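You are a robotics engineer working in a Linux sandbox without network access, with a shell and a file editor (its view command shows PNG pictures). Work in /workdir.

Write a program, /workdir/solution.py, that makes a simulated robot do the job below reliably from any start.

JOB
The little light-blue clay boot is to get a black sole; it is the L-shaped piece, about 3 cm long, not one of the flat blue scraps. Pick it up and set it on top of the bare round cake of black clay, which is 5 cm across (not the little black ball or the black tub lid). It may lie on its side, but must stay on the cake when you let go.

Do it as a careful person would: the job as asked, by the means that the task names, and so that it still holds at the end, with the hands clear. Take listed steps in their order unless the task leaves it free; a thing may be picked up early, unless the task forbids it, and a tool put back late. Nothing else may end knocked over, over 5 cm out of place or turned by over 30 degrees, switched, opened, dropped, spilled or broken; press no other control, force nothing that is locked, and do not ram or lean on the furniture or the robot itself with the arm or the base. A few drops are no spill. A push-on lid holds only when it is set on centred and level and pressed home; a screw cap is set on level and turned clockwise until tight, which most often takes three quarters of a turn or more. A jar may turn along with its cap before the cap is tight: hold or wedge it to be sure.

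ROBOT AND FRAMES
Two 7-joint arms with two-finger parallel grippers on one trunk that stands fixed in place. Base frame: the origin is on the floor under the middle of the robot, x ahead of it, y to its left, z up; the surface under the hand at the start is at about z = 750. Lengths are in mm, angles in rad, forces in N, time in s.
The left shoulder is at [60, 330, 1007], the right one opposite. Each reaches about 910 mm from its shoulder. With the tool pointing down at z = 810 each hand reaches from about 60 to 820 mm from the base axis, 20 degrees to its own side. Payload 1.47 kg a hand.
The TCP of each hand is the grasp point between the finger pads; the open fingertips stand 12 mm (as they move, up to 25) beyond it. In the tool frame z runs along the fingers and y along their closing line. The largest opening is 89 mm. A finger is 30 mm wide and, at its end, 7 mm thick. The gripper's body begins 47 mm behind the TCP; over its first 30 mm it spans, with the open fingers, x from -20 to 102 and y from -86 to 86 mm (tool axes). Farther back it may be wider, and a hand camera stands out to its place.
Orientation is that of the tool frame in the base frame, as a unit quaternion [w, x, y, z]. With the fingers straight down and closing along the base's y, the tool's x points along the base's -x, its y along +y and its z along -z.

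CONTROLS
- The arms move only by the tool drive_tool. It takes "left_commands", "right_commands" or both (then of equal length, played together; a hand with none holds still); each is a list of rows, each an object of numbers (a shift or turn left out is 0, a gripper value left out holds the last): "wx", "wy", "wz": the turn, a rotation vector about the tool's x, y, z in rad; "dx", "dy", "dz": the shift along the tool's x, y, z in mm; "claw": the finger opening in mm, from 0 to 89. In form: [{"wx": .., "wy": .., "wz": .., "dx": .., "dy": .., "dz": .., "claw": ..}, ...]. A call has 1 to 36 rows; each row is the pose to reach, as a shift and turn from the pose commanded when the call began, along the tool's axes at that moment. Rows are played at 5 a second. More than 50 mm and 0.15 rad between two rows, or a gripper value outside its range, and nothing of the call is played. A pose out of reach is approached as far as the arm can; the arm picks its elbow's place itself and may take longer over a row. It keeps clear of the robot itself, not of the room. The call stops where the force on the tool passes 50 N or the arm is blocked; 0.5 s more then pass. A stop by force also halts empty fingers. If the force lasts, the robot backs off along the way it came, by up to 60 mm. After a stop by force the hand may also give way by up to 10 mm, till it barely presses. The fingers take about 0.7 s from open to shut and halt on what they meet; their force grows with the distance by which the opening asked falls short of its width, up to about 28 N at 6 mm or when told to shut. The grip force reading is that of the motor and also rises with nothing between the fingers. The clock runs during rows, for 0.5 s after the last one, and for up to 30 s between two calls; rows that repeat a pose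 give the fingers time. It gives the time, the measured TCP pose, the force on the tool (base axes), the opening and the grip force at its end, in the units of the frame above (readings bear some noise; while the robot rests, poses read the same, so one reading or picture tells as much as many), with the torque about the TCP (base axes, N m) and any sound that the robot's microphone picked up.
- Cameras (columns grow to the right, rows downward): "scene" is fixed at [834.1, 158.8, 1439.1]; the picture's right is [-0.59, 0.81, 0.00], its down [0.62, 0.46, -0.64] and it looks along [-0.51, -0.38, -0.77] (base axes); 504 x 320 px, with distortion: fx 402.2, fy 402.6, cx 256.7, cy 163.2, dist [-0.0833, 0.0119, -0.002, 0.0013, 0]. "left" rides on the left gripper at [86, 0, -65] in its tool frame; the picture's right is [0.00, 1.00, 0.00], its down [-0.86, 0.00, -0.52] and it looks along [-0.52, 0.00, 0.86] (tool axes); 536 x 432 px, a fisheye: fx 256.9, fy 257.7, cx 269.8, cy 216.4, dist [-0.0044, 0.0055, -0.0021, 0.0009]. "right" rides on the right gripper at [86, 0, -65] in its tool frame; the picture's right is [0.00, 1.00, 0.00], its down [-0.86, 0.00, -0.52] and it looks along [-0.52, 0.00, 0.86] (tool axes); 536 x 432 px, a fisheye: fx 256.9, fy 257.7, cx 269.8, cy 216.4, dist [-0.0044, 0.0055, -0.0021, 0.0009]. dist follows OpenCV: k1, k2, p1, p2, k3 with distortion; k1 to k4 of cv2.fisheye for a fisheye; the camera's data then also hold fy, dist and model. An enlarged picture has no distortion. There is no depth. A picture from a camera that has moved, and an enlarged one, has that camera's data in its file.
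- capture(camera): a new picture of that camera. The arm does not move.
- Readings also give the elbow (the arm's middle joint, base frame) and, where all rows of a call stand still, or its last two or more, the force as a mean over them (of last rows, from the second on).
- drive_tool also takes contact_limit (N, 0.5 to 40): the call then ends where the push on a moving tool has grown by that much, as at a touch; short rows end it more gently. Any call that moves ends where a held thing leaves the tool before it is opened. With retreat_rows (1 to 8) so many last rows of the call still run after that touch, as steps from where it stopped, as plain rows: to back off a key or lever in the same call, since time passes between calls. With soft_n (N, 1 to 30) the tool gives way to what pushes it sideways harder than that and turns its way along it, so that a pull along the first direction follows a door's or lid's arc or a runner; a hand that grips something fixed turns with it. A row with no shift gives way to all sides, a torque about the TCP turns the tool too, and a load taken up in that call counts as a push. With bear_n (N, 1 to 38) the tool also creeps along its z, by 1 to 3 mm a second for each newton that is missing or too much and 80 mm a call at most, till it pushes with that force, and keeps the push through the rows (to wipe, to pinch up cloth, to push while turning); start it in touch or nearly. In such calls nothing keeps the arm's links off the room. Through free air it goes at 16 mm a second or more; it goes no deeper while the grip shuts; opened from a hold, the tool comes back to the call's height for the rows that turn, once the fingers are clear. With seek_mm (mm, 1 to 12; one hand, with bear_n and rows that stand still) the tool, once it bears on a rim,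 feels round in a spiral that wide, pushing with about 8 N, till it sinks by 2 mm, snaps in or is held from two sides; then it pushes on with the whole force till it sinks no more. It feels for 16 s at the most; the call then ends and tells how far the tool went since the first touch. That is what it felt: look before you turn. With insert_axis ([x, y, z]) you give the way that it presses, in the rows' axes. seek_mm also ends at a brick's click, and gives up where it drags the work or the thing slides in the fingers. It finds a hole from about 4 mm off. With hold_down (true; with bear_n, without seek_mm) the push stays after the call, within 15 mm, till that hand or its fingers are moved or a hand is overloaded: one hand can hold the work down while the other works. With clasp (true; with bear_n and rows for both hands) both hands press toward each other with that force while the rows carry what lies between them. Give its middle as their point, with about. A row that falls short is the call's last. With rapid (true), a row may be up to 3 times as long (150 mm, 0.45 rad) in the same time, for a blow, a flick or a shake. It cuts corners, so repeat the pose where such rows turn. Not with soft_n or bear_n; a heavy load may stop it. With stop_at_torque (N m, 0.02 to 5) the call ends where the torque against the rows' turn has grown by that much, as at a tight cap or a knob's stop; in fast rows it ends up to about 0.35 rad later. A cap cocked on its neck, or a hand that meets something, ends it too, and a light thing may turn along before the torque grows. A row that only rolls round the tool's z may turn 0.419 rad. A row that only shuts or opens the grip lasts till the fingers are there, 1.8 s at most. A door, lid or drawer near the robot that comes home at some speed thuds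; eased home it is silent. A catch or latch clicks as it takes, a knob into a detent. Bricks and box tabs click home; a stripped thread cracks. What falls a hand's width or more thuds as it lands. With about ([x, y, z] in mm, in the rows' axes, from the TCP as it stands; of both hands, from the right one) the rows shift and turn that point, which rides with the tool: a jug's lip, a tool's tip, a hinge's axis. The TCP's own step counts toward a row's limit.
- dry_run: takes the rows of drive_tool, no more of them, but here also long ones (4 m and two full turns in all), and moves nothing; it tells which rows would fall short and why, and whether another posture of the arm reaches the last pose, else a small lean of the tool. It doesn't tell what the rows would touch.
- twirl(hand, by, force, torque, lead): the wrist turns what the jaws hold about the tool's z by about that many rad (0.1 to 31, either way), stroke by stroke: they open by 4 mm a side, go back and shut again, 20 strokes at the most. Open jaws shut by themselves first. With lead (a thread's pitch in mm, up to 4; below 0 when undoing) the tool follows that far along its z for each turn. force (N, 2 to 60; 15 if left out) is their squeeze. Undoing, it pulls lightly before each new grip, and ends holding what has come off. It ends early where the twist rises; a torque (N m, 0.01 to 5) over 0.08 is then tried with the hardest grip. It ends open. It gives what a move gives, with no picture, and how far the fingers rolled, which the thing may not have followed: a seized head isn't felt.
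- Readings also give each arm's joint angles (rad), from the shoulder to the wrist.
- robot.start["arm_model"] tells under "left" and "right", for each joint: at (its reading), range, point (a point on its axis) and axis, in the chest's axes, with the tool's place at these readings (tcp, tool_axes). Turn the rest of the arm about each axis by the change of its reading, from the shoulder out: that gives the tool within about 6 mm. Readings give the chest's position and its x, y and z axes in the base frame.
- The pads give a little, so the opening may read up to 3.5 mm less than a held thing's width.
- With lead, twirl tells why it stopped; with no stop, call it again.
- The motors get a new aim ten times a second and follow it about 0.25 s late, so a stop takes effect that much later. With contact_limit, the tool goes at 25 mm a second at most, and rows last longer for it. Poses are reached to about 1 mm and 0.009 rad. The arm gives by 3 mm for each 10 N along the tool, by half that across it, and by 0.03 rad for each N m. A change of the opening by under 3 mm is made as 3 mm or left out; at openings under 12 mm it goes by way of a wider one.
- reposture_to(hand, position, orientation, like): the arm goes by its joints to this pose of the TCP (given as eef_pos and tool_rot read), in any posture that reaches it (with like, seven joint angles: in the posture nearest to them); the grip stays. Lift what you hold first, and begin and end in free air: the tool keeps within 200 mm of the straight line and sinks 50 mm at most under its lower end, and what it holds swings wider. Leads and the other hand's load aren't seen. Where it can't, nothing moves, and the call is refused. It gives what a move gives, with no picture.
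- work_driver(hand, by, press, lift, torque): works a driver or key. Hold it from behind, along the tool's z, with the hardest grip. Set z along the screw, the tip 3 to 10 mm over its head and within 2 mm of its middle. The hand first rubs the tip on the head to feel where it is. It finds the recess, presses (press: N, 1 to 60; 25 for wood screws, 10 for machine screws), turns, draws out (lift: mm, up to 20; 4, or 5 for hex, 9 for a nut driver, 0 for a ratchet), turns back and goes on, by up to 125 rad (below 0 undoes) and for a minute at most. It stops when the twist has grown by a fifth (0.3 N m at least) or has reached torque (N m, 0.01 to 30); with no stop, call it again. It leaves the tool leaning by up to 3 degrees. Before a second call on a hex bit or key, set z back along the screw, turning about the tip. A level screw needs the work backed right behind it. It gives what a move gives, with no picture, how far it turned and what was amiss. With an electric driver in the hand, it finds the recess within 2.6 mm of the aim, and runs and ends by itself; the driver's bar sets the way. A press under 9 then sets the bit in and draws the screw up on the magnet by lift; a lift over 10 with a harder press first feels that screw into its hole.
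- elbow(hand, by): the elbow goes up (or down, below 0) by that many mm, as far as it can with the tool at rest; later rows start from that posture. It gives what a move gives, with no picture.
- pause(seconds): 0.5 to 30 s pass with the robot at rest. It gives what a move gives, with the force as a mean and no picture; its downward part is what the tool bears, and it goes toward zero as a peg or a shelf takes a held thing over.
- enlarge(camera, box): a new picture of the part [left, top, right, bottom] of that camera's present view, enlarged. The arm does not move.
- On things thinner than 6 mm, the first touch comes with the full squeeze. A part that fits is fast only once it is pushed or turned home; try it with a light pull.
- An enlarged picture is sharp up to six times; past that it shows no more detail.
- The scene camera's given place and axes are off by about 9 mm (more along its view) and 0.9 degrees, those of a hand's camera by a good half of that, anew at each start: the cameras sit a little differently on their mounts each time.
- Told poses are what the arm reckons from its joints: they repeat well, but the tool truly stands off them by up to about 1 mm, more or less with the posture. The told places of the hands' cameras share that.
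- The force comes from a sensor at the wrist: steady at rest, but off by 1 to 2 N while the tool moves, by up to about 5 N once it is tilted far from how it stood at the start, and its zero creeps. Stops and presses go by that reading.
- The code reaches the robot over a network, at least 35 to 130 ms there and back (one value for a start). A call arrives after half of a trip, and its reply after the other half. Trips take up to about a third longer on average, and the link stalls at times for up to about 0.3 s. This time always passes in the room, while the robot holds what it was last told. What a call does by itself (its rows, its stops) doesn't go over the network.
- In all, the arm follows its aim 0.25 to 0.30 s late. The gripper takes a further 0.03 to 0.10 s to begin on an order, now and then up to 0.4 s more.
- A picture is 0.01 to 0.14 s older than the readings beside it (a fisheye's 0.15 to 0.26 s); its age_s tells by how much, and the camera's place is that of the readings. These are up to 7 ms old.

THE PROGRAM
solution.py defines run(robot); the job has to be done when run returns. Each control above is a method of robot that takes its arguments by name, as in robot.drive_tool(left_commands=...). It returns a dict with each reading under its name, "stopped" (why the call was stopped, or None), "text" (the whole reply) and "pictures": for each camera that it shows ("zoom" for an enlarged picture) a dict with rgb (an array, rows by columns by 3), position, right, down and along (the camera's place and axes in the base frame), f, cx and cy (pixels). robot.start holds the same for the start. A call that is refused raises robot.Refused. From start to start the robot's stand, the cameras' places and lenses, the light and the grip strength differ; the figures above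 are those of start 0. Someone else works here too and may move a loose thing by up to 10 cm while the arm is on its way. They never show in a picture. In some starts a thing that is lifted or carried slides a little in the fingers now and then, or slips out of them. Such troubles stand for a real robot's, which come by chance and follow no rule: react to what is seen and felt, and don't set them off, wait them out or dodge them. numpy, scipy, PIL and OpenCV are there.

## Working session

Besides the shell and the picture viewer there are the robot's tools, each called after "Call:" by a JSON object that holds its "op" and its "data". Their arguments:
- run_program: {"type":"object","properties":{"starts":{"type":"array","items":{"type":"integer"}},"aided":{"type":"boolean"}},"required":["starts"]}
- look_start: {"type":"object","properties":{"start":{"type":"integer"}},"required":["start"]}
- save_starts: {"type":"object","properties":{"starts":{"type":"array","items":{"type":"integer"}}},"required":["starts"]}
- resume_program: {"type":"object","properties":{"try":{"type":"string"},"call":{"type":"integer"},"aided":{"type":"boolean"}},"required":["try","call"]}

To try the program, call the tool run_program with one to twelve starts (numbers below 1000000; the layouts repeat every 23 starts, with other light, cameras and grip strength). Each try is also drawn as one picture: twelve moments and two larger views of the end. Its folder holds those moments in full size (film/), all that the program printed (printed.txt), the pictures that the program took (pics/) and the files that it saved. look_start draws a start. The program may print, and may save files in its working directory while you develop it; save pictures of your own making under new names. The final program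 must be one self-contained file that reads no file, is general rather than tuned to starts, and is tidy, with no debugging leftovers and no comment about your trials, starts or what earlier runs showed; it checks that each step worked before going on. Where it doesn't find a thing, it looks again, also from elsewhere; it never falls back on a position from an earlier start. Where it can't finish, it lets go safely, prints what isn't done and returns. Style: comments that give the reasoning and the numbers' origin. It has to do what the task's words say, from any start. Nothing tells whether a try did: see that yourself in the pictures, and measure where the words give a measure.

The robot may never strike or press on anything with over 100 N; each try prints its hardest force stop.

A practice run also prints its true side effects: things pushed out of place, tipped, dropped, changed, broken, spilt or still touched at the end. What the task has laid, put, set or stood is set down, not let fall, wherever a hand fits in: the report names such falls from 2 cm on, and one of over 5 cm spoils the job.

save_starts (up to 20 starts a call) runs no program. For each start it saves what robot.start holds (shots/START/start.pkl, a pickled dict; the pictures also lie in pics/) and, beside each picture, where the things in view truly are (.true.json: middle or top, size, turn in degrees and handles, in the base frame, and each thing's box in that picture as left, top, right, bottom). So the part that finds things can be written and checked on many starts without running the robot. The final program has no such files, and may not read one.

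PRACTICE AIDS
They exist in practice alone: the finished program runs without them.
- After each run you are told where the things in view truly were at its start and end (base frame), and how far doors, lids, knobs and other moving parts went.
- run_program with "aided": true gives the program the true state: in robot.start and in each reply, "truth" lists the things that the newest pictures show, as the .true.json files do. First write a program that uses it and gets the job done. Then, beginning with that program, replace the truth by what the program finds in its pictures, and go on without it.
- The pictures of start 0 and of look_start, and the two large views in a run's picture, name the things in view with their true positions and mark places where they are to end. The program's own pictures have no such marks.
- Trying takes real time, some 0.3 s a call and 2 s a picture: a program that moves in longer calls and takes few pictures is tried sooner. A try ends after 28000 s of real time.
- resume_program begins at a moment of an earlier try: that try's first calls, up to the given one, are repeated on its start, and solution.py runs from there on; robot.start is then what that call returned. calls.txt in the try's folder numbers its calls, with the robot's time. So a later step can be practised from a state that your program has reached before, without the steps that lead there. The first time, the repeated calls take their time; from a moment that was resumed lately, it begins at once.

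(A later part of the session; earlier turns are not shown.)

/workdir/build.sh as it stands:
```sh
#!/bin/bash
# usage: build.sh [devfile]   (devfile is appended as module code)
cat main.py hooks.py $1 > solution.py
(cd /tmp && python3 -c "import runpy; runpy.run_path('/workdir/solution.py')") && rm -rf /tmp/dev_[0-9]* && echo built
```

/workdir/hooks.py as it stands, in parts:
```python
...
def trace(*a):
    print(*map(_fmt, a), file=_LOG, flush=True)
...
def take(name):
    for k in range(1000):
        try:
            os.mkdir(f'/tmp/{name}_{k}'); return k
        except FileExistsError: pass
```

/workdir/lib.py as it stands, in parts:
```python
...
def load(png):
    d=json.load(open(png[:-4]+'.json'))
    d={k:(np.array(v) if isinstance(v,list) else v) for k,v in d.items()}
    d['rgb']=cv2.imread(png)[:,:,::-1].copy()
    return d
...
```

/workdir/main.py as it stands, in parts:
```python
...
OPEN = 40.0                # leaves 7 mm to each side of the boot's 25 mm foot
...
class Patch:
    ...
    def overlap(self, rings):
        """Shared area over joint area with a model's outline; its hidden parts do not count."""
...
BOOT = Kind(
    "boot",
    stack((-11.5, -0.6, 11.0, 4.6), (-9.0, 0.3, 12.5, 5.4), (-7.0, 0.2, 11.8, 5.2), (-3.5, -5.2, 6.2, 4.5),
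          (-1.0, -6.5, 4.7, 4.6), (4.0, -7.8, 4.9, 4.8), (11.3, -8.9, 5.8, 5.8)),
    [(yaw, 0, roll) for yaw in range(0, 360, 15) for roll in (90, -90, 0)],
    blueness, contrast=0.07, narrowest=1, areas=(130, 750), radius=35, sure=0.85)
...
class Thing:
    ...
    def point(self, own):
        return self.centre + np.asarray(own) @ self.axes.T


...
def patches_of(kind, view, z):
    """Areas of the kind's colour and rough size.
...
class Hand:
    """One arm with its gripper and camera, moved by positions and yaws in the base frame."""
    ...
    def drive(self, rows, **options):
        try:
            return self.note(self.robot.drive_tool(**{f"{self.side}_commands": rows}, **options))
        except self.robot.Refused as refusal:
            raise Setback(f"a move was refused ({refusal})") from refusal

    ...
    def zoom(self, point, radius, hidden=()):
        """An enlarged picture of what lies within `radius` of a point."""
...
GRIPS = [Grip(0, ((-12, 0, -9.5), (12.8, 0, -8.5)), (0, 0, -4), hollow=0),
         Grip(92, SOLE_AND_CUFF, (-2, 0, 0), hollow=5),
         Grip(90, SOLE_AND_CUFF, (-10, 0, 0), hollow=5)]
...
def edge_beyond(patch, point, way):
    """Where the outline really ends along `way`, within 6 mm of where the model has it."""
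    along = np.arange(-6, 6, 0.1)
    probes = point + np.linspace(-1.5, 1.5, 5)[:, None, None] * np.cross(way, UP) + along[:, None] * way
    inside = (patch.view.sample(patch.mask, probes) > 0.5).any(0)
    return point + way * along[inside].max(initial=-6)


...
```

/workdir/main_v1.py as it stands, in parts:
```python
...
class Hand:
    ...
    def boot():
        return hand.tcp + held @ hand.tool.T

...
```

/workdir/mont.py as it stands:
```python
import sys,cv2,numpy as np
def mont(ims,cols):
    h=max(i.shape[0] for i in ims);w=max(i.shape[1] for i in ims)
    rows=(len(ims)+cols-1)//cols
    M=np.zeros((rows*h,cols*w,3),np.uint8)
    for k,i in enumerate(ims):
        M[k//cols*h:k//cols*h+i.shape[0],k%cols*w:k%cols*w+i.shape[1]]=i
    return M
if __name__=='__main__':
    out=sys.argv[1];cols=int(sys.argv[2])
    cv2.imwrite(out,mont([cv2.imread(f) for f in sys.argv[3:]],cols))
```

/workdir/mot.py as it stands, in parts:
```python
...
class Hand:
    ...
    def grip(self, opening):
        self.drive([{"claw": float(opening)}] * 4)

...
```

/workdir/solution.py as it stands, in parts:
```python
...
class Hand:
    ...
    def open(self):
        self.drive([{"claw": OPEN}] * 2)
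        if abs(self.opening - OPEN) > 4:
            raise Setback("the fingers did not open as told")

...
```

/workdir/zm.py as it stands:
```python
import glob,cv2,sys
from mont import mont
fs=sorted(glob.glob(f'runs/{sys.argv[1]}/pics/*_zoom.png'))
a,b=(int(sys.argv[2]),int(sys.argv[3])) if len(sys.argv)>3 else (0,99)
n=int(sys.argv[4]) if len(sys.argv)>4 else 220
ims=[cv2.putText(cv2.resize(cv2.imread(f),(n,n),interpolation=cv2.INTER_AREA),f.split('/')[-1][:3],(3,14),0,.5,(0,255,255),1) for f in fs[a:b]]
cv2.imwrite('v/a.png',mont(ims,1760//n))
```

View /workdir/v/a.png

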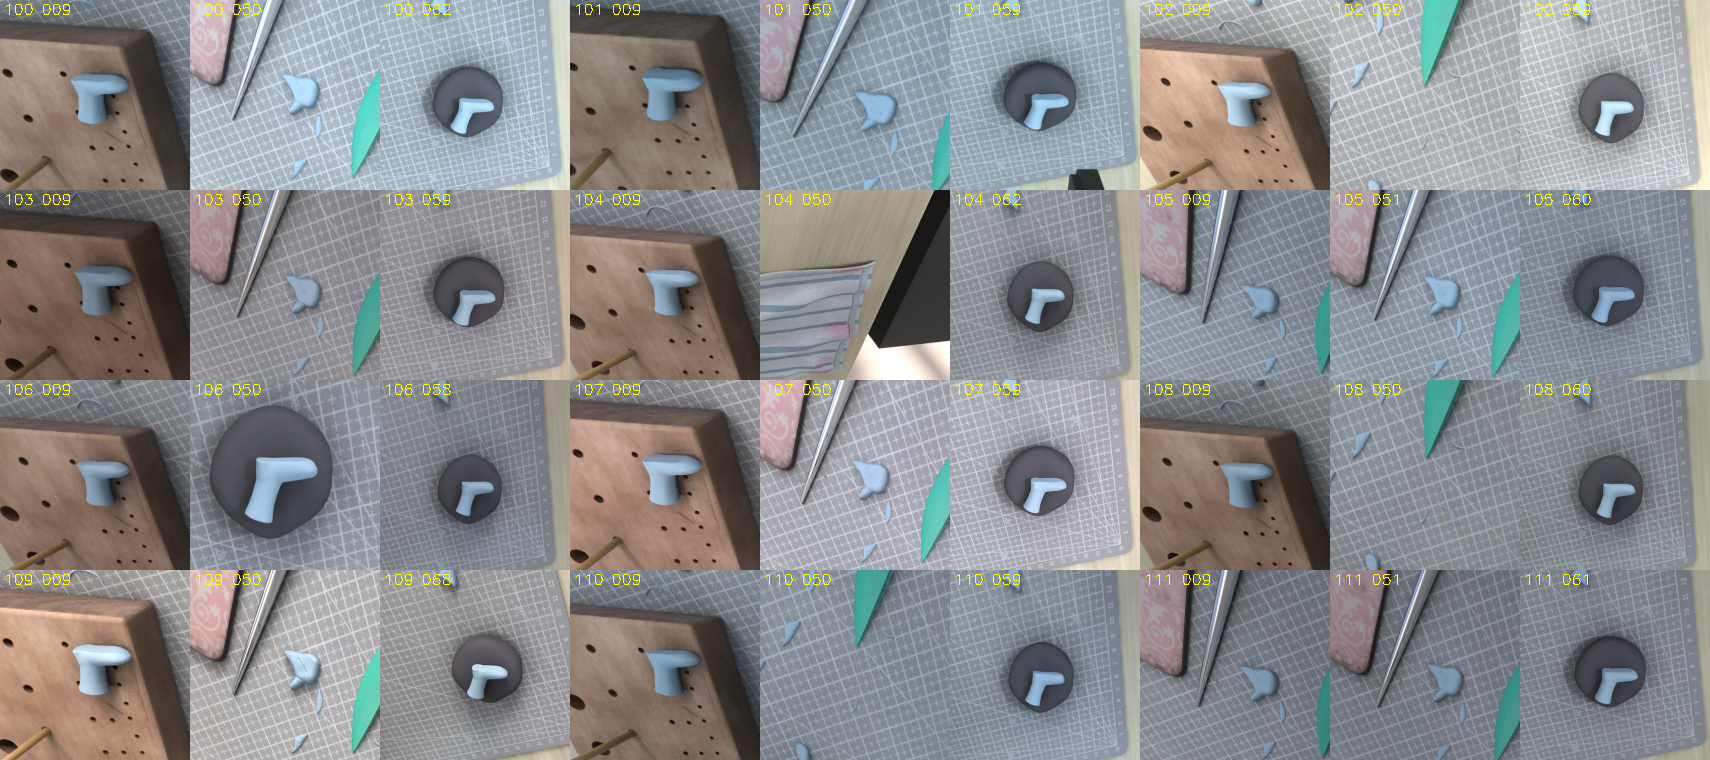

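```bash
cd /workdir && grep -h '^stereo boot\|^spot boot' runs/012*/log.txt runs/018*/log.txt runs/024*/log.txt | cut -c1-170 | head -90
```

```text
spot boot [(0.52), (0.8), (0.42), (0.78), (0.66), (0.88), (0.37), (0.81), (0.34)] [(0.91)]
stereo boot [663.0, -232.8, 783.8, 160.0, 4.8, 91.2] m=0.939 bot=778.5 err=[-0.0, 6.2, 0.8]
spot boot [(0.81), (0.42), (0.39), (0.74), (0.65)] [(0.78), (0.91)]
stereo boot [527.1, -204.6, 781.3, 160.2, 1.4, 94.8] m=0.922 bot=774.8 err=[0.1, 6.4, 1.3]
spot boot [(0.78), (0.42), (0.69), (0.83), (0.35), (0.82)] [(0.9)]
stereo boot [663.5, -183.6, 786.9, 159.0, 1.7, 92.4] m=0.937 bot=780.9 err=[0.5, 5.4, 3.9]
spot boot [(0.4), (0.69), (0.35), (0.48), (0.86)] [(0.79), (0.9)]
stereo boot [529.2, -156.4, 781.9, 161.1, -0.3, 94.4] m=0.930 bot=775.2 err=[1.2, 5.6, 1.9]
spot boot [(0.87), (0.43), (0.64), (0.84), (0.34), (0.84)] [(0.93)]
stereo boot [661.8, -185.9, 781.2, 158.6, 2.3, 93.3] m=0.922 bot=775.1 err=[-1.2, 3.1, -1.8]
spot boot [(0.45), (0.73), (0.36), (0.74), (0.48), (0.83), (0.79), (0.65)] [(0.79), (0.71), (0.9)]
stereo boot [525.0, -159.3, 780.6, 159.2, 2.6, 93.8] m=0.900 bot=774.5 err=[-2.0, 3.7, 0.6]
spot boot [(0.8), (0.43), (0.89), (0.67), (0.34), (0.85)] [(0.92)]
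stereo boot [664.5, -183.2, 783.7, 158.5, 1.9, 92.3] m=0.934 bot=777.8 err=[1.5, 5.8, 0.7]
spot boot [(0.78), (0.43), (0.73), (0.53), (0.33), (0.44), (0.86)] [(0.79), (0.89)]
stereo boot [527.8, -157.0, 781.5, 159.8, -0.0, 93.8] m=0.932 bot=775.0 err=[0.8, 6.0, 1.5]
spot boot [(0.79), (0.41), (0.91), (0.64), (0.39), (0.83)] [(0.9)]
stereo boot [663.8, -182.8, 785.5, 159.6, 3.0, 92.1] m=0.938 bot=779.8 err=[0.8, 6.2, 2.5]
spot boot [(0.8), (0.44), (0.46), (0.36), (0.85), (0.83), (0.55)] [(0.84), (0.8), (0.84)]
stereo boot [659.4, -184.9, 786.8, 173.2, -6.8, 96.9] m=0.880 bot=778.6 err=[-2.6, 6.1, 2.8]
spot boot [(0.42), (0.42), (0.47), (0.85), (0.35), (0.71), (0.52)] [(0.8), (0.79)]
stereo boot [605.2, -325.0, 759.2, 15.9, 9.8, -5.5] m=0.755 bot=746.1 err=[76.2, -166.0, -21.8]
spot boot [(0.61), (0.7)] [(0.82), (0.62)]
stereo boot [527.2, -154.1, 778.2, 181.3, 10.4, 83.8] m=0.816 bot=771.5 err=[-1.8, 4.9, -2.8]
spot boot [(0.42), (0.44), (0.57), (0.33), (0.64), (0.82)] [(0.78), (0.63)]
stereo boot [603.8, -330.5, 762.0, 332.7, 9.9, 6.1] m=0.755 bot=748.9 err=[74.8, -171.5, -19.0]
spot boot [(0.44), (0.6), (0.7)] [(0.82), (0.61)]
stereo boot [526.9, -152.8, 780.6, 182.4, -2.6, 97.3] m=0.830 bot=773.0 err=[-2.1, 6.2, -0.4]
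spot boot [(0.89), (0.4), (0.64), (0.35), (0.8), (0.48), (0.77)] [(0.91)]
stereo boot [661.5, -134.7, 782.9, 158.5, 3.2, 95.5] m=0.944 bot=776.5 err=[-1.5, 4.3, -0.1]
spot boot [(0.41), (0.37), (0.7), (0.81), (0.4)] [(0.79), (0.9)]
stereo boot [525.4, -108.7, 780.0, 161.5, -0.9, 95.5] m=0.932 bot=773.0 err=[-1.6, 4.3, -0.0]
spot boot [(0.49), (0.93), (0.42), (0.65), (0.65), (0.37), (0.8), (0.57)] [(0.93)]
stereo boot [662.9, -234.7, 784.2, 158.8, 3.3, 93.2] m=0.906 bot=778.3 err=[-0.1, 4.3, 1.2]
spot boot [(0.81), (0.39), (0.7), (0.35), (0.74)] [(0.77), (0.77), (0.9)]
stereo boot [526.9, -204.8, 781.9, 169.3, 0.2, 97.3] m=0.891 bot=774.8 err=[-1.1, 5.2, 1.9]
spot boot [(0.85), (0.41), (0.65), (0.34), (0.81), (0.86), (0.66)] [(0.79), (0.91)]
stereo boot [663.7, -181.8, 785.9, 158.9, 5.1, 93.9] m=0.938 bot=780.2 err=[0.7, 7.2, 2.9]
spot boot [(0.58), (0.42), (0.67), (0.46), (0.33), (0.82)] [(0.8), (0.9)]
stereo boot [529.1, -153.8, 780.6, 157.7, 3.3, 96.7] m=0.937 bot=774.1 err=[1.1, 7.2, 0.6]
spot boot [(0.82), (0.44), (0.7), (0.87), (0.51), (0.8), (0.33)] [(0.91)]
stereo boot [662.5, -134.4, 784.0, 158.6, 1.0, 93.2] m=0.944 bot=777.8 err=[-0.5, 4.6, 1.0]
spot boot [(0.41), (0.37), (0.7), (0.83)] [(0.78), (0.89)]
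stereo boot [527.1, -105.2, 781.1, 164.0, -0.6, 93.7] m=0.928 bot=774.5 err=[-0.9, 5.8, 1.1]
spot boot [(0.5), (0.86), (0.4), (0.66), (0.85), (0.33), (0.6), (0.87)] [(0.81), (0.93)]
stereo boot [663.0, -231.8, 782.5, 160.2, 4.1, 91.3] m=0.941 bot=777.1 err=[-0.0, 7.2, -0.5]
spot boot [(0.79), (0.42), (0.37), (0.74), (0.79), (0.66)] [(0.78), (0.78), (0.9)]
stereo boot [526.6, -204.7, 781.3, 160.1, 1.8, 95.3] m=0.921 bot=774.8 err=[-0.4, 7.3, 1.3]
spot boot [(0.8), (0.41), (0.81), (0.63), (0.33), (0.87), (0.47)] [(0.79), (0.91)]
stereo boot [663.8, -183.5, 787.2, 159.4, 2.4, 92.2] m=0.910 bot=781.4 err=[0.8, 5.5, 4.2]
spot boot [(0.78), (0.43), (0.71), (0.65), (0.34), (0.83), (0.46)] [(0.79), (0.82), (0.8)]
stereo boot [376.8, -223.2, 1119.4, 290.0, -1.4, -89.1] m=0.216 bot=1113.6 err=[-149.2, -60.2, 339.4]
spot boot [(0.73), (0.63), (0.75), (0.53), (0.68), (0.86)] [(0.81), (0.92)]
stereo boot [527.5, -156.9, 782.6, 167.4, 3.5, 86.7] m=0.915 bot=776.7 err=[1.5, 6.1, 2.6]
spot boot [(0.83), (0.4), (0.71), (0.82), (0.49), (0.81), (0.32)] [(0.9)]
stereo boot [663.0, -136.5, 787.6, 157.9, 2.9, 94.4] m=0.942 bot=781.4 err=[0.0, 2.5, 4.6]
spot boot [(0.4), (0.71), (0.34), (0.84)] [(0.79), (0.89)]
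stereo boot [531.0, -106.1, 781.6, 157.8, -0.4, 97.7] m=0.931 bot=774.2 err=[2.0, 3.9, 1.6]
spot boot [(0.87), (0.85), (0.84), (0.66)] [(0.92)]
stereo boot [662.3, -234.0, 785.5, 158.0, 3.2, 92.5] m=0.887 bot=779.8 err=[-0.7, 5.0, 2.5]
spot boot [(0.77), (0.72)] [(0.74), (0.91)]
stereo boot [527.0, -204.3, 781.9, 159.4, 7.9, 92.7] m=0.895 bot=776.7 err=[-0.0, 6.7, 1.9]
spot boot [(0.9), (0.83), (0.81), (0.66)] [(0.92)]
stereo boot [662.6, -184.0, 781.0, 158.9, 3.5, 93.1] m=0.944 bot=775.2 err=[-0.4, 5.0, -2.0]
spot boot [(0.83), (0.71), (0.6)] [(0.79), (0.89), (0.72)]
stereo boot [525.5, -156.0, 778.9, 163.6, 7.9, 96.0] m=0.869 bot=773.2 err=[-2.5, 5.0, -2.1]
spot boot [(0.83), (0.83), (0.8), (0.66)] [(0.77), (0.92)]
stereo boot [662.7, -131.7, 784.6, 158.6, 3.4, 93.0] m=0.944 bot=778.8 err=[-0.3, 7.3, 1.6]
spot boot [(0.83), (0.7)] [(0.79), (0.89)]
stereo boot [527.9, -105.7, 781.6, 160.9, -0.5, 95.4] m=0.926 bot=774.7 err=[-0.1, 6.3, 1.6]
spot boot [(0.91), (0.83), (0.81), (0.66)] [(0.89)]
stereo boot [663.3, -135.5, 786.5, 158.5, 3.1, 94.0] m=0.910 bot=780.4 err=[0.3, 3.5, 3.5]
spot boot [(0.9), (0.82)] [(0.92)]
stereo boot [599.1, -155.0, 760.8, 6.2, -10.5, 87.2] m=0.924 bot=753.9 err=[4.1, -7.0, 2.8]
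spot boot [(0.83), (0.68)] [(0.78), (0.9)]
stereo boot [536.3, -114.2, 780.5, 9.5, 6.3, 90.3] m=0.895 bot=775.0 err=[4.3, -7.2, 0.5]
spot boot [(0.88), (0.82), (0.81), (0.78), (0.77), (0.64)] [(0.93)]
stereo boot [662.7, -232.8, 784.6, 160.5, 2.5, 91.0] m=0.941 bot=779.0 err=[-0.3, 6.2, 1.6]
spot boot [(0.87), (0.78), (0.76)] [(0.92)]
stereo boot [593.8, -240.8, 759.1, 207.7, 0.1, 89.2] m=0.916 bot=753.5 err=[-4.2, 4.2, 1.1]
spot boot [(0.77), (0.73), (0.69)] [(0.7), (0.71), (0.9)]
stereo boot [523.9, -210.7, 780.4, 211.9, 5.3, 98.6] m=0.909 bot=773.9 err=[-5.1, 3.3, 0.4]
spot boot [(0.87), (0.86), (0.8), (0.67)] [(0.8), (0.91)]
stereo boot [663.6, -184.0, 784.3, 158.9, 3.0, 93.3] m=0.943 bot=778.3 err=[0.6, 5.0, 1.3]
spot boot [(0.92), (0.85)] [(0.92)]
stereo boot [602.0, -198.7, 759.4, 64.1, -2.4, 91.7] m=0.923 bot=752.9 err=[6.0, -1.7, 1.4]
spot boot [(0.85), (0.84)] [(0.79), (0.88)]
stereo boot [601.5, -194.9, 758.9, 76.9, 6.1, 90.9] m=0.874 bot=753.5 err=[6.5, 1.1, -0.1]
spot boot [(0.82), (0.69)] [(0.79), (0.86)]
stereo boot [541.6, -158.6, 780.2, 85.7, 9.2, 100.7] m=0.871 bot=773.9 err=[6.6, 1.4, 0.2]
```

```bash
cd /workdir && python3 zm.py 031_start109 11 20 340; cat runs/031_start109/pics/050_zoom.json; ls
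```

```text
{"position": [527.9, -254.3, 1014.5], "right": [-0.9696, 0.2451, 0.0018], "down": [0.2097, 0.8255, 0.5241], "along": [0.1269, 0.5085, -0.8517], "f": 846.5, "cx": 689.7, "cy": 1076.9, "age_s": 0.169}NOTES.md
build.sh
cal.py
data.py
dev1.py
dev_a.py
dev_drop.py
dev_grip.py
dev_head.py
dev_move.py
ed.py
ends.py
final.sh
hooks.py
lg.py
lib.py
main.py
main_v1.py
mont.py
mot.py
per.py
pics
runs
shots
solution.py
start0
summ.py
t1.py
t2.py
t3.py
t4.py
t5.py
t6.py
t7.py
v
zm.py
```

View /workdir/v/a.png

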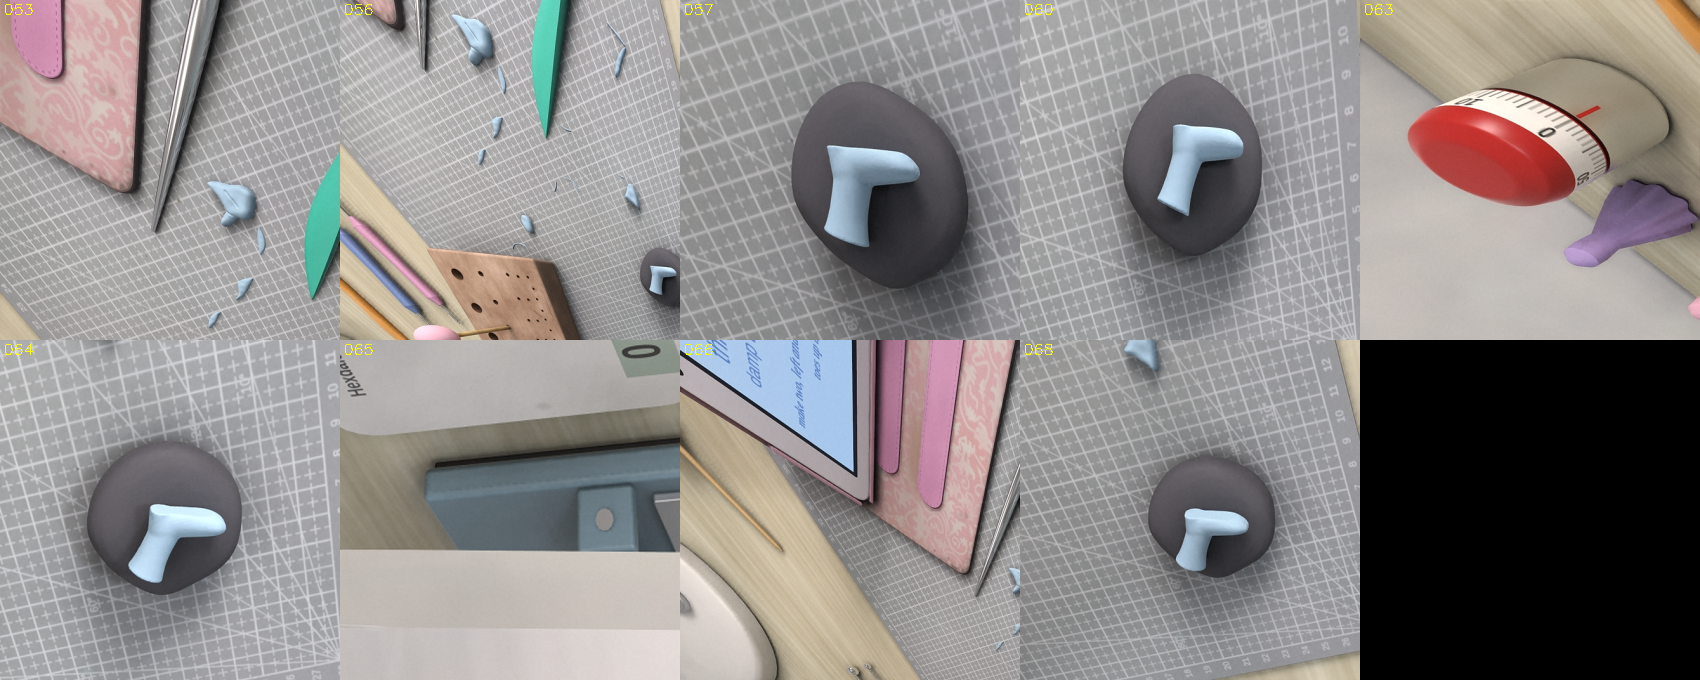

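```bash
cd /workdir && cp solution.py solution_031.py && cat dev_grip.py; cat runs/030_start22/printed.txt | head -60; python3 - <<'E'
import json,glob
f=sorted(glob.glob('shots/*/pics/*right*.true.json')+glob.glob('shots/*/*.true.json'))[0]
d=json.load(open(f))
for t in (d if isinstance(d,list) else d.get('things',d)):
    if 'boot' in str(t): print(t)
E
sed -n 22,32p runs/012_start22/calls.txt; grep -n "" runs/024_start5/calls.txt | sed -n 55,90p | cut -c1-60 | paste - - -
```

```text
K = take('dev')
GRIPS[:] = [GRIPS[[4, 2, 4, 3][K % 4]]]
TRIES = 2
trace('PARAM', GRIPS)
39.1 22.9 0.0 [([664.0, -190.0, 783.0], 21.8)]
{'name': 'smooth clay boot', 'centre': [663.0, -139.0, 783.0], 'corners': [[676.0, -135.0, 783.0], [651.0, -136.0, 783.0], [649.0, -138.0, 784.0], [670.0, -147.0, 785.0]], 'top_z': 789.0}
22 32.2 s drive_tool
23 32.3 s enlarge
24 33.5 s drive_tool
25 35.3 s drive_tool
26 37.3 s drive_tool
27 37.4 s enlarge
28 39.0 s drive_tool
29 41.2 s drive_tool
30 43.0 s drive_tool
31 44.6 s drive_tool
32 44.7 s capture
55:55 109.2 s enlarge	56:56 110.5 s drive_tool	57:57 117.4 s drive_tool
58:58 118.6 s drive_tool	59:59 118.8 s enlarge	60:60 120.1 s drive_tool
61:61 122.5 s drive_tool	62:62 124.6 s drive_tool	63:63 124.7 s enlarge
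64:64 126.0 s drive_tool	65:65 128.2 s drive_tool	66:66 131.4 s drive_tool
67:67 136.5 s drive_tool	68:68 140.6 s drive_tool	69:69 140.7 s capture
70:70 141.1 s enlarge	71:71 141.4 s enlarge	72:72 143.4 s drive_tool
73:73 143.5 s enlarge	74:74 144.9 s drive_tool	75:75 145.0 s capture
76:76 145.2 s enlarge	77:77 147.1 s drive_tool	78:78 147.2 s enlarge
79:79 152.4 s drive_tool	80:80 156.8 s drive_tool	81:81 158.7 s drive_tool
82:82 161.9 s drive_tool	83:83 162.1 s enlarge	84:84 163.4 s drive_tool
85:85 170.1 s drive_tool	86:86 171.3 s drive_tool	87:87 171.5 s enlarge
88:88 173.2 s drive_tool	89:89 175.6 s drive_tool	90:90 177.7 s drive_tool
```

```bash
cd /workdir && cat > dev_cycle.py <<'E'
K = take('dev')
STYLE = 'ABAB'[K % 4]
N = 70
class _End(Exception): pass
def _measure(hand, boot, grip):
    seen = patches_of(BOOT, hand.zoom(boot.centre, BOOT.radius), boot.centre[2])
    if not seen: return -1, 0
    p = max(seen, key=lambda p: p.overlap(boot.rings))
    way = hand.tool[:, 1] * np.sign(hand.tool[:, 1] @ grip.way(boot))
    ends = boot.point(grip.ends)
    a, b = edge_beyond(p, ends[0], -way), edge_beyond(p, ends[1], way)
    return (b - a) @ way, p.overlap(boot.rings)
_close = Hand.close
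def _cycle(hand, target):
    for i in range(N):
        t0 = hand.drive([{"claw": OPEN}] * 2)['clock']
        L, m = _measure(hand, hand._boot, GRIPS[0])
        if STYLE == 'A':
            count = max(1, int((hand.opening - target) / 3.3))
            r = hand.drive([{"claw": c} for c in np.linspace(hand.opening, target, count + 1)[1:].tolist()])
        elif STYLE == 'B':
            r = hand.drive([{"claw": target}])
        trace('cyc', STYLE, i, 'Lbefore', L, m, 'target', target, 'got', hand.opening, 'dt', r['clock'] - t0, r['right_gripper_force'])
    raise _End
Hand.close = _cycle
_pinch = pinch
def pinch(hand, boot, grip, squeeze):
    hand._boot = boot
    _pinch(hand, boot, grip, squeeze)
_run2 = run
def run(robot):
    try: _run2(robot)
    except _End: pass
E
./build.sh dev_cycle.py
```

```text
built
```

Call:
{"op": "run_program", "data": {"starts": [22,5,40,41], "aided": true}}

```text
start 22: the program ran to its end; ended at 209 s after 237 calls; force stops 0; side effects: none; picture: runs/032_start22/film.png
truly, at the start (base frame, mm): smooth clay boot middle [663.0, -189.0, 783.0]; black clay lump middle [530.0, -160.0, 764.0]; blue clay ball middle [515.0, 35.0, 769.0]; white work tile middle [545.0, 60.0, 753.0], turned -88.0 degrees; pink clay ball middle [580.0, 95.0, 768.0]; black clay ball middle [588.0, 25.0, 765.0]; lamp head middle [702.0, -390.0, 1115.0], turned to 15.0 degrees (shut 0.0, open 30.0); clear clay roller middle [545.0, 163.0, 762.0], turned -89.0 degrees; blue clay tub lid middle [695.0, 35.0, 792.0], turned -98.0 degrees; clear rolling paddle middle [515.0, 245.0, 767.0], turned -94.0 degrees; blue clay tub middle [695.0, 35.0, 772.0], turned -98.0 degrees; white clay tub lid middle [700.0, 140.0, 792.0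], turned -90.0 degrees; tablet next key middle [607.0, -568.0, 852.0], slid to -0.0 (shut 0.0, open 1.0); tablet back key middle [595.0, -556.0, 827.0], slid to -0.0 (shut 0.0, open 1.0); white clay tub middle [700.0, 140.0, 772.0], turned -90.0 degrees; green modelling tool middle [533.0, -328.0, 756.0], turned 37.0 degrees
truly, at the end (base frame, mm): smooth clay boot middle [663.0, -189.0, 783.0]; black clay lump middle [530.0, -160.0, 764.0]; pointed clay offcut middle [535.0, -229.0, 755.0]; oval clay offcut middle [648.0, -236.0, 755.0]; clay trimming middle [505.0, -294.0, 754.0], turned -90.0 degrees; clay trimming middle [502.0, -305.0, 753.0], turned -90.0 degrees; clay trimming middle [624.0, -292.0, 754.0], turned -90.0 degrees; grey craft mat middle [615.0, -299.0, 751.0], turned -90.0 degrees; clay trimming middle [600.0, -309.0, 753.0], turned -90.0 degrees; green modelling tool middle [533.0, -328.0, 756.0], turned 37.0 degrees; clay trimming middle [652.0, -282.0, 754.0], turned -90.0 degrees; pink clay bead middle [720.0, -157.0, 837.0], turned -108.0 degrees; big clay offcut middle [602.0, -327.0, 755.0]; pink bead stick middle [721.0, -157.0, 796.0], turned -108.0 degrees; wooden drying board middle [718.0, -144.0, 765.0], turned -108.0 degrees; beige clay bead middle [735.0, -112.0, 837.0], turned -108.0 degrees
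truly, parts that move: lamp head turns from 0 (shut) to 30 (open) degrees: 15 at the start, 15 to 15 on the way, 15 at the end; tablet next key slides from 0 (shut) to 1 (open) mm: -0 at the start, -0 to -0 on the way, -0 at the end; tablet back key slides from 0 (shut) to 1 (open) mm: -0 at the start, -0 to -0 on the way, -0 at the end; tablet power key slides from 0 (shut) to 1 (open) mm: -0 at the start, -0 to -0 on the way, -0 at the end; tablet holder turns from 0 (shut) to -45 (open) degrees: 0.1 at the start, 0.1 to 0.1 on the way, 0.1 at the end; kitchen scale tare button slides from 0 (shut) to 2 (open) mm: -0 at the start, -0 to -0 on the way, -0 at the end

start 5: the program ran to its end; ended at 226 s after 237 calls; force stops 0; side effects: none; picture: runs/032_start5/film.png
truly, at the start (base frame, mm): smooth clay boot middle [663.0, -189.0, 783.0]; black clay lump middle [530.0, -160.0, 764.0]; blue clay ball middle [515.0, 35.0, 769.0]; white work tile middle [545.0, 60.0, 753.0], turned -88.0 degrees; pink clay ball middle [580.0, 95.0, 768.0]; clear clay roller middle [545.0, 163.0, 762.0], turned -89.0 degrees; black clay ball middle [588.0, 25.0, 765.0]; clear rolling paddle middle [515.0, 245.0, 767.0], turned -94.0 degrees; blue clay tub lid middle [695.0, 35.0, 792.0], turned -98.0 degrees; white clay tub lid middle [700.0, 140.0, 792.0], turned -90.0 degrees; blue clay tub middle [695.0, 35.0, 772.0], turned -98.0 degrees; lamp head middle [702.0, -390.0, 1115.0], turned to 15.0 degrees (shut 0.0, open 30.0); white clay tub middle [700.0, 140.0, 772.0], turned -90.0 degrees; kitchen scale tare button middle [622.0, 261.0, 769.0], slid to -0.0 (shut 0.0, open 2.0); offcut tub lid middle [510.0, 355.0, 792.0], turned -82.0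 degrees; green modelling tool middle [533.0, -328.0, 756.0], turned 37.0 degrees
truly, at the end (base frame, mm): smooth clay boot middle [662.0, -189.0, 784.0]; black clay lump middle [530.0, -160.0, 764.0]; pointed clay offcut middle [535.0, -229.0, 755.0]; oval clay offcut middle [648.0, -236.0, 755.0]; clay trimming middle [505.0, -294.0, 754.0], turned -90.0 degrees; clay trimming middle [502.0, -305.0, 753.0], turned -90.0 degrees; clay trimming middle [624.0, -292.0, 754.0], turned -90.0 degrees; grey craft mat middle [615.0, -299.0, 751.0], turned -90.0 degrees; clay trimming middle [600.0, -309.0, 753.0], turned -90.0 degrees; green modelling tool middle [533.0, -328.0, 756.0], turned 37.0 degrees; clay trimming middle [652.0, -282.0, 754.0], turned -90.0 degrees; pink clay bead middle [720.0, -157.0, 837.0], turned -108.0 degrees; big clay offcut middle [602.0, -327.0, 755.0]; pink bead stick middle [721.0, -157.0, 796.0], turned -108.0 degrees; wooden drying board middle [718.0, -144.0, 765.0], turned -108.0 degrees; beige clay bead middle [735.0, -112.0, 837.0], turned -108.0 degrees
truly, parts that move: lamp head turns from 0 (shut) to 30 (open) degrees: 15 at the start, 15 to 15 on the way, 15 at the end; kitchen scale tare button slides from 0 (shut) to 2 (open) mm: -0 at the start, -0 to -0 on the way, -0 at the end

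start 40: the program ran to its end; ended at 260 s after 237 calls; force stops 0; side effects: none; picture: runs/032_start40/film.png
truly, at the start (base frame, mm): smooth clay boot middle [663.0, -189.0, 783.0]; black clay lump middle [530.0, -160.0, 764.0]; green modelling tool middle [533.0, -328.0, 756.0], turned 37.0 degrees; steel detail rod middle [594.0, -370.0, 756.0], turned 36.0 degrees; tablet next key middle [607.0, -568.0, 852.0], slid to -0.0 (shut 0.0, open 1.0); tablet back key middle [595.0, -556.0, 827.0], slid to -0.0 (shut 0.0, open 1.0); blue clay ball middle [515.0, 35.0, 769.0]; lamp head middle [702.0, -390.0, 1115.0], turned to 15.0 degrees (shut 0.0, open 30.0); tablet power key middle [577.0, -537.0, 787.0], slid to -0.0 (shut 0.0, open 1.0); pink clay ball middle [580.0, 95.0, 768.0]; big clay offcut middle [602.0, -327.0, 755.0]; white tablet middle [658.0, -494.0, 818.0], turned -136.0 degrees; clear clay roller middle [545.0, 163.0, 762.0], turned -89.0 degrees; white work tile middle [545.0, 60.0, 753.0], turned -88.0 degrees; tablet holder middle [661.0, -497.0, 817.0], turned to 0.1 degrees (shut 0.0, open -45.0); black clay ball middle [588.0, 25.0, 765.0]
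truly, at the end (base frame, mm): smooth clay boot middle [663.0, -189.0, 783.0]; black clay lump middle [530.0, -160.0, 764.0]; pointed clay offcut middle [535.0, -229.0, 755.0]; oval clay offcut middle [648.0, -236.0, 755.0]; clay trimming middle [505.0, -294.0, 754.0], turned -90.0 degrees; clay trimming middle [624.0, -291.0, 754.0], turned -90.0 degrees; clay trimming middle [502.0, -305.0, 753.0], turned -90.0 degrees; grey craft mat middle [615.0, -299.0, 751.0], turned -90.0 degrees; clay trimming middle [601.0, -309.0, 753.0], turned -90.0 degrees; pink clay bead middle [720.0, -157.0, 837.0], turned -108.0 degrees; clay trimming middle [652.0, -281.0, 754.0], turned -90.0 degrees; green modelling tool middle [533.0, -328.0, 756.0], turned 37.0 degrees; big clay offcut middle [602.0, -327.0, 755.0]; pink bead stick middle [721.0, -157.0, 796.0], turned -108.0 degrees; wooden drying board middle [718.0, -144.0, 765.0], turned -108.0 degrees; beige clay bead middle [735.0, -111.0, 837.0], turned -108.0 degrees
truly, parts that move: tablet next key slides from 0 (shut) to 1 (open) mm: -0 at the start, -0 to -0 on the way, -0 at the end; tablet back key slides from 0 (shut) to 1 (open) mm: -0 at the start, -0 to -0 on the way, -0 at the end; lamp head turns from 0 (shut) to 30 (open) degrees: 15 at the start, 15 to 15 on the way, 15 at the end; tablet power key slides from 0 (shut) to 1 (open) mm: -0 at the start, -0 to -0 on the way, -0 at the end; tablet holder turns from 0 (shut) to -45 (open) degrees: 0.1 at the start, 0.1 to 0.1 on the way, 0.1 at the end

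start 41: the program ran to its end; ended at 259 s after 238 calls; force stops 0; side effects: none; picture: runs/032_start41/film.png
truly, at the start (base frame, mm): smooth clay boot middle [663.0, -239.0, 783.0]; black clay lump middle [530.0, -210.0, 764.0]; lamp head middle [702.0, -440.0, 1115.0], turned to 15.0 degrees (shut 0.0, open 30.0); blue clay ball middle [515.0, -15.0, 769.0]; clear clay roller middle [545.0, 113.0, 762.0], turned -89.0 degrees; pink clay ball middle [580.0, 45.0, 768.0]; white work tile middle [545.0, 10.0, 753.0], turned -88.0 degrees; clear rolling paddle middle [515.0, 195.0, 767.0], turned -94.0 degrees; black clay ball middle [588.0, -25.0, 765.0]; green modelling tool middle [533.0, -378.0, 756.0], turned 37.0 degrees; tablet next key middle [607.0, -618.0, 852.0], slid to -0.0 (shut 0.0, open 1.0); steel detail rod middle [594.0, -420.0, 756.0], turned 36.0 degrees; tablet back key middle [595.0, -606.0, 827.0], slid to -0.0 (shut 0.0, open 1.0); white clay tub lid middle [700.0, 90.0, 792.0], turned -90.0 degrees; white tablet middle [658.0, -544.0, 818.0], turned -136.0 degrees; kitchen scale tare button middle [622.0, 211.0, 769.0], slid to -0.0 (shut 0.0, open 2.0)
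truly, at the end (base frame, mm): smooth clay boot middle [662.0, -239.0, 783.0]; black clay lump middle [530.0, -210.0, 764.0]; pointed clay offcut middle [535.0, -279.0, 755.0]; oval clay offcut middle [648.0, -286.0, 755.0]; clay trimming middle [505.0, -344.0, 754.0], turned -90.0 degrees; clay trimming middle [502.0, -355.0, 753.0], turned -90.0 degrees; clay trimming middle [624.0, -342.0, 754.0], turned -90.0 degrees; grey craft mat middle [615.0, -349.0, 751.0], turned -90.0 degrees; clay trimming middle [600.0, -359.0, 753.0], turned -90.0 degrees; green modelling tool middle [533.0, -378.0, 756.0], turned 37.0 degrees; clay trimming middle [652.0, -332.0, 754.0], turned -90.0 degrees; pink clay bead middle [720.0, -207.0, 837.0], turned -108.0 degrees; big clay offcut middle [602.0, -377.0, 755.0]; pink bead stick middle [721.0, -207.0, 796.0], turned -108.0 degrees; wooden drying board middle [717.0, -194.0, 765.0], turned -108.0 degrees; beige clay bead middle [735.0, -162.0, 837.0], turned -108.0 degrees
truly, parts that move: lamp head turns from 0 (shut) to 30 (open) degrees: 15 at the start, 15 to 15 on the way, 15 at the end; tablet next key slides from 0 (shut) to 1 (open) mm: -0 at the start, -0 to -0 on the way, -0 at the end; tablet back key slides from 0 (shut) to 1 (open) mm: -0 at the start, -0 to -0 on the way, -0 at the end; kitchen scale tare button slides from 0 (shut) to 2 (open) mm: -0 at the start, -0 to -0 on the way, -0 at the end; tablet power key slides from 0 (shut) to 1 (open) mm: -0 at the start, -0 to -0 on the way, -0 at the end; tablet holder turns from 0 (shut) to -45 (open) degrees: 0.1 at the start, 0.1 to 0.1 on the way, 0.1 at the end
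```

```bash
cd /workdir && cat > cy.py <<'E'
import sys,glob
for d in sorted(glob.glob(f'runs/{sys.argv[1]}_start*')):
    R=[l.split() for l in open(d+'/log.txt') if l.startswith('cyc')]
    if not R: print(d,'none'); continue
    print(d,R[0][1],'target',R[0][7])
    print(' L  ',' '.join(f'{float(r[4]):.1f}' for r in R))
    print(' got',' '.join(f'{float(r[9]):.1f}' for r in R))
    print(' dt ',' '.join(f'{float(r[11]):.1f}' for r in R))
E
python3 cy.py 032
```

```text
runs/032_start22 B target 22.65
 L   24.4 24.3 24.2 24.2 24.3 24.3 24.3 24.3 24.3 24.0 24.1 24.1 24.1 24.1 24.0 24.1 24.1 24.0 24.1 24.1 24.0 24.0 24.1 24.0 24.0 24.0 24.1 24.0 24.1 24.0 24.1 24.0 24.1 24.1 24.1 24.1 24.1 24.1 24.1 24.1 24.1 24.1 24.1 24.0 24.1 24.0 24.1 24.0 24.1 24.0 24.1 24.1 24.1 24.1 24.1 24.1 24.1 24.1 24.1 24.0 24.1 24.0 24.1 24.2 24.1 24.1 24.1 24.1 24.1 24.1
 got 22.9 22.9 22.9 22.9 23.2 23.2 23.2 23.2 22.0 22.3 22.3 22.3 22.3 22.3 22.3 22.3 22.3 22.3 22.9 22.9 22.9 22.9 22.9 22.9 22.9 22.9 22.9 22.9 22.9 22.9 22.9 23.2 23.2 23.2 23.2 23.2 22.0 22.3 22.3 22.3 22.3 22.3 22.3 22.3 22.3 22.3 22.3 22.9 22.9 22.9 22.9 22.9 22.9 22.9 22.9 22.9 22.9 22.9 22.9 22.9 23.2 23.2 23.2 23.2 23.2 23.2 22.0 22.3 22.3 22.3
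 dt  1.1 5.7 1.1 1.1 1.1 1.1 1.1 1.0 1.1 1.1 1.2 1.1 1.2 1.2 1.1 1.1 1.1 1.4 1.1 1.0 1.1 1.1 1.1 1.1 1.1 1.1 1.0 1.1 1.1 1.2 1.1 1.1 1.1 1.1 1.1 1.1 1.1 1.1 1.1 1.1 1.1 1.1 1.1 1.0 1.0 1.1 1.1 1.1 1.1 1.1 1.1 1.1 1.1 1.1 1.1 1.3 1.0 1.1 1.1 1.1 1.1 1.1 1.1 1.1 1.0 1.1 1.1 1.1 1.3 1.1
runs/032_start40 A target 22.89
 L   24.6 24.5 24.5 24.3 24.6 24.4 24.6 24.4 24.4 24.6 24.5 24.6 24.4 24.6 24.6 24.4 24.4 24.5 24.6 24.4 24.5 24.6 24.6 24.4 24.4 24.5 24.4 24.4 24.4 24.5 24.5 24.4 24.5 24.5 24.4 24.4 24.4 24.4 24.5 24.4 24.4 24.4 24.4 24.3 24.4 24.5 24.4 24.5 24.5 24.5 24.5 24.6 24.3 24.3 24.4 24.5 24.3 24.5 24.4 24.4 24.4 24.5 24.4 24.4 24.4 24.4 24.3 24.4 24.3 24.4
 got 22.4 22.9 22.4 23.1 22.4 22.9 22.9 22.4 23.1 22.9 23.1 22.4 23.1 23.1 22.4 22.9 23.1 22.9 22.9 23.1 23.1 22.4 22.4 22.9 23.1 22.4 22.4 22.9 23.1 23.1 22.9 23.1 23.1 22.4 22.9 22.9 22.4 23.1 22.4 23.1 22.9 22.4 23.1 22.4 22.9 22.4 23.1 22.9 22.9 22.9 23.1 22.9 22.9 22.9 22.9 22.9 23.1 22.4 22.9 22.4 23.1 22.9 23.1 22.9 22.4 23.1 22.9 23.1 22.9 23.1
 dt  1.8 1.8 1.8 1.8 1.8 1.8 1.8 1.9 1.8 1.8 1.8 1.8 1.8 1.8 1.8 1.8 1.8 1.9 1.8 1.8 1.8 1.8 1.8 1.8 1.8 1.8 1.8 1.8 1.8 1.9 1.8 1.8 1.8 1.8 1.8 1.8 1.8 1.8 1.8 1.9 1.8 1.8 1.8 1.7 1.8 1.8 1.8 1.8 1.9 1.9 1.9 1.8 1.8 1.8 1.8 1.9 1.9 1.8 1.8 1.8 1.8 1.8 1.8 1.8 1.8 1.8 1.9 1.8 1.8 1.8
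runs/032_start41 A target 22.90
 L   24.7 24.5 24.7 24.7 24.5 24.7 24.7 24.5 24.5 24.5 24.4 24.7 24.5 24.4 24.7 24.5 24.5 24.4 24.5 24.5 24.7 24.5 24.6 24.6 24.6 24.7 24.7 24.5 24.3 24.5 24.5 24.5 24.5 24.5 24.5 24.7 24.4 24.7 24.7 24.6 24.7 24.6 24.7 24.5 24.5 24.5 24.3 24.7 24.5 24.4 24.3 24.4 24.3 24.4 24.4 24.4 24.4 24.4 24.6 24.4 24.4 24.4 24.4 24.6 24.4 24.4 24.4 24.4 24.5 24.5
 got 22.8 22.8 22.4 22.4 23.1 22.8 22.4 22.4 22.4 22.8 22.8 22.8 22.4 22.8 22.8 22.8 22.8 22.8 22.8 23.1 22.4 23.1 23.1 23.1 23.1 22.8 22.4 23.1 22.4 22.8 22.4 22.8 22.4 23.1 22.8 22.4 23.1 23.1 23.1 23.1 23.1 23.1 22.8 22.8 22.4 23.1 23.1 22.4 22.8 22.4 22.4 22.4 22.4 22.4 22.4 22.4 23.1 23.1 22.8 22.8 22.8 22.8 23.1 22.4 23.1 22.8 22.4 23.1 23.1 22.4
 dt  1.8 1.7 1.8 1.8 1.8 1.8 1.8 1.7 1.8 1.8 1.8 1.8 1.7 1.8 1.8 1.8 1.8 1.7 1.8 1.8 1.8 1.8 1.8 1.8 1.8 2.2 1.8 1.7 1.8 1.8 1.8 2.2 1.8 1.8 1.8 1.8 1.8 1.8 1.8 1.8 1.8 1.8 1.8 1.8 1.8 1.8 1.8 1.8 1.8 1.8 1.8 2.0 1.7 1.8 1.8 1.9 1.8 1.8 1.9 1.8 1.7 1.8 1.8 1.9 1.8 1.8 1.8 1.8 1.8 1.8
runs/032_start5 B target 22.98
 L   24.8 24.8 24.8 24.8 24.8 24.8 24.8 24.8 24.8 24.8 24.8 20.4 20.3 20.3 20.3 20.3 20.2 20.2 20.2 20.1 20.1 20.1 20.1 20.2 20.1 20.1 20.1 20.1 20.1 20.1 20.1 20.1 20.1 20.0 20.1 20.1 20.1 20.1 20.1 20.1 20.1 20.1 20.1 20.1 20.1 20.0 20.1 20.1 20.0 20.1 20.1 20.1 20.1 20.1 20.1 20.1 20.1 20.1 20.1 20.1 20.1 20.1 20.1 20.1 20.1 20.1 20.0 20.1 20.1 20.1
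 got 22.8 22.8 22.8 23.1 23.1 23.1 23.1 23.1 23.1 23.1 22.4 22.4 22.4 22.4 22.4 22.4 22.4 22.4 22.4 22.4 22.4 22.4 22.4 22.4 22.4 22.4 22.4 22.4 22.4 22.4 22.4 22.4 22.4 22.4 22.4 22.4 22.4 22.4 22.4 22.4 22.4 22.4 22.4 22.4 22.4 22.4 22.4 22.4 22.4 22.4 22.4 22.4 22.4 22.4 22.4 22.4 22.4 22.4 22.4 22.4 22.4 22.4 22.4 22.4 22.4 22.4 22.4 22.4 22.4 22.4
 dt  1.2 1.2 1.2 1.2 1.2 1.2 1.2 1.2 1.2 1.2 1.9 1.3 1.7 1.3 1.2 1.2 1.2 1.2 1.2 1.2 1.2 1.2 1.2 1.2 1.2 1.3 1.3 1.3 1.2 1.2 1.2 1.2 1.2 1.2 1.2 1.2 1.2 1.2 1.2 1.2 1.2 1.2 1.2 1.2 1.2 1.2 1.2 1.3 1.3 1.3 1.2 1.2 1.2 1.2 1.2 1.3 1.3 1.3 1.3 1.3 1.3 1.3 1.3 1.3 1.3 1.3 1.2 1.2 1.2 1.2
```

```bash
cd /workdir && cat > dev_air.py <<'E'
K = take('dev')
def run(robot):
    hand = Hand(robot, 'right')
    for i, target in enumerate(np.arange(21.5, 24.5, 0.02).tolist()):
        if K % 2: hand.drive([{"claw": 89}])
        t0 = hand.drive([{"claw": OPEN}])['clock']; o = hand.opening
        r = hand.drive([{"claw": target}])
        trace('air', K % 2, i, 'open', o, 'target', target, 'got', hand.opening, 'dt', r['clock'] - t0, r['right_gripper_force'])
E
./build.sh dev_air.py; cat > air.py <<'E'
import sys,glob
import numpy as np
for d in sorted(glob.glob(f'runs/{sys.argv[1]}_start*')):
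    R=[l.split() for l in open(d+'/log.txt') if l.startswith('air')]
    print(d,'mode',R[0][1])
    med=np.median([float(r[10]) for r in R]); last=None; out=[]
    for r in R:
        key=(r[4],r[8]); long=float(r[10])>med+0.17
        if key!=last or long: out.append(f"{r[6]}:{float(r[4]):.1f}>{float(r[8]):.1f}"+(f"[+{float(r[10])-med:.1f}]" if long else ""))
        last=key
    print(' med',med,' '.join(out))
E
```

```text
built
```

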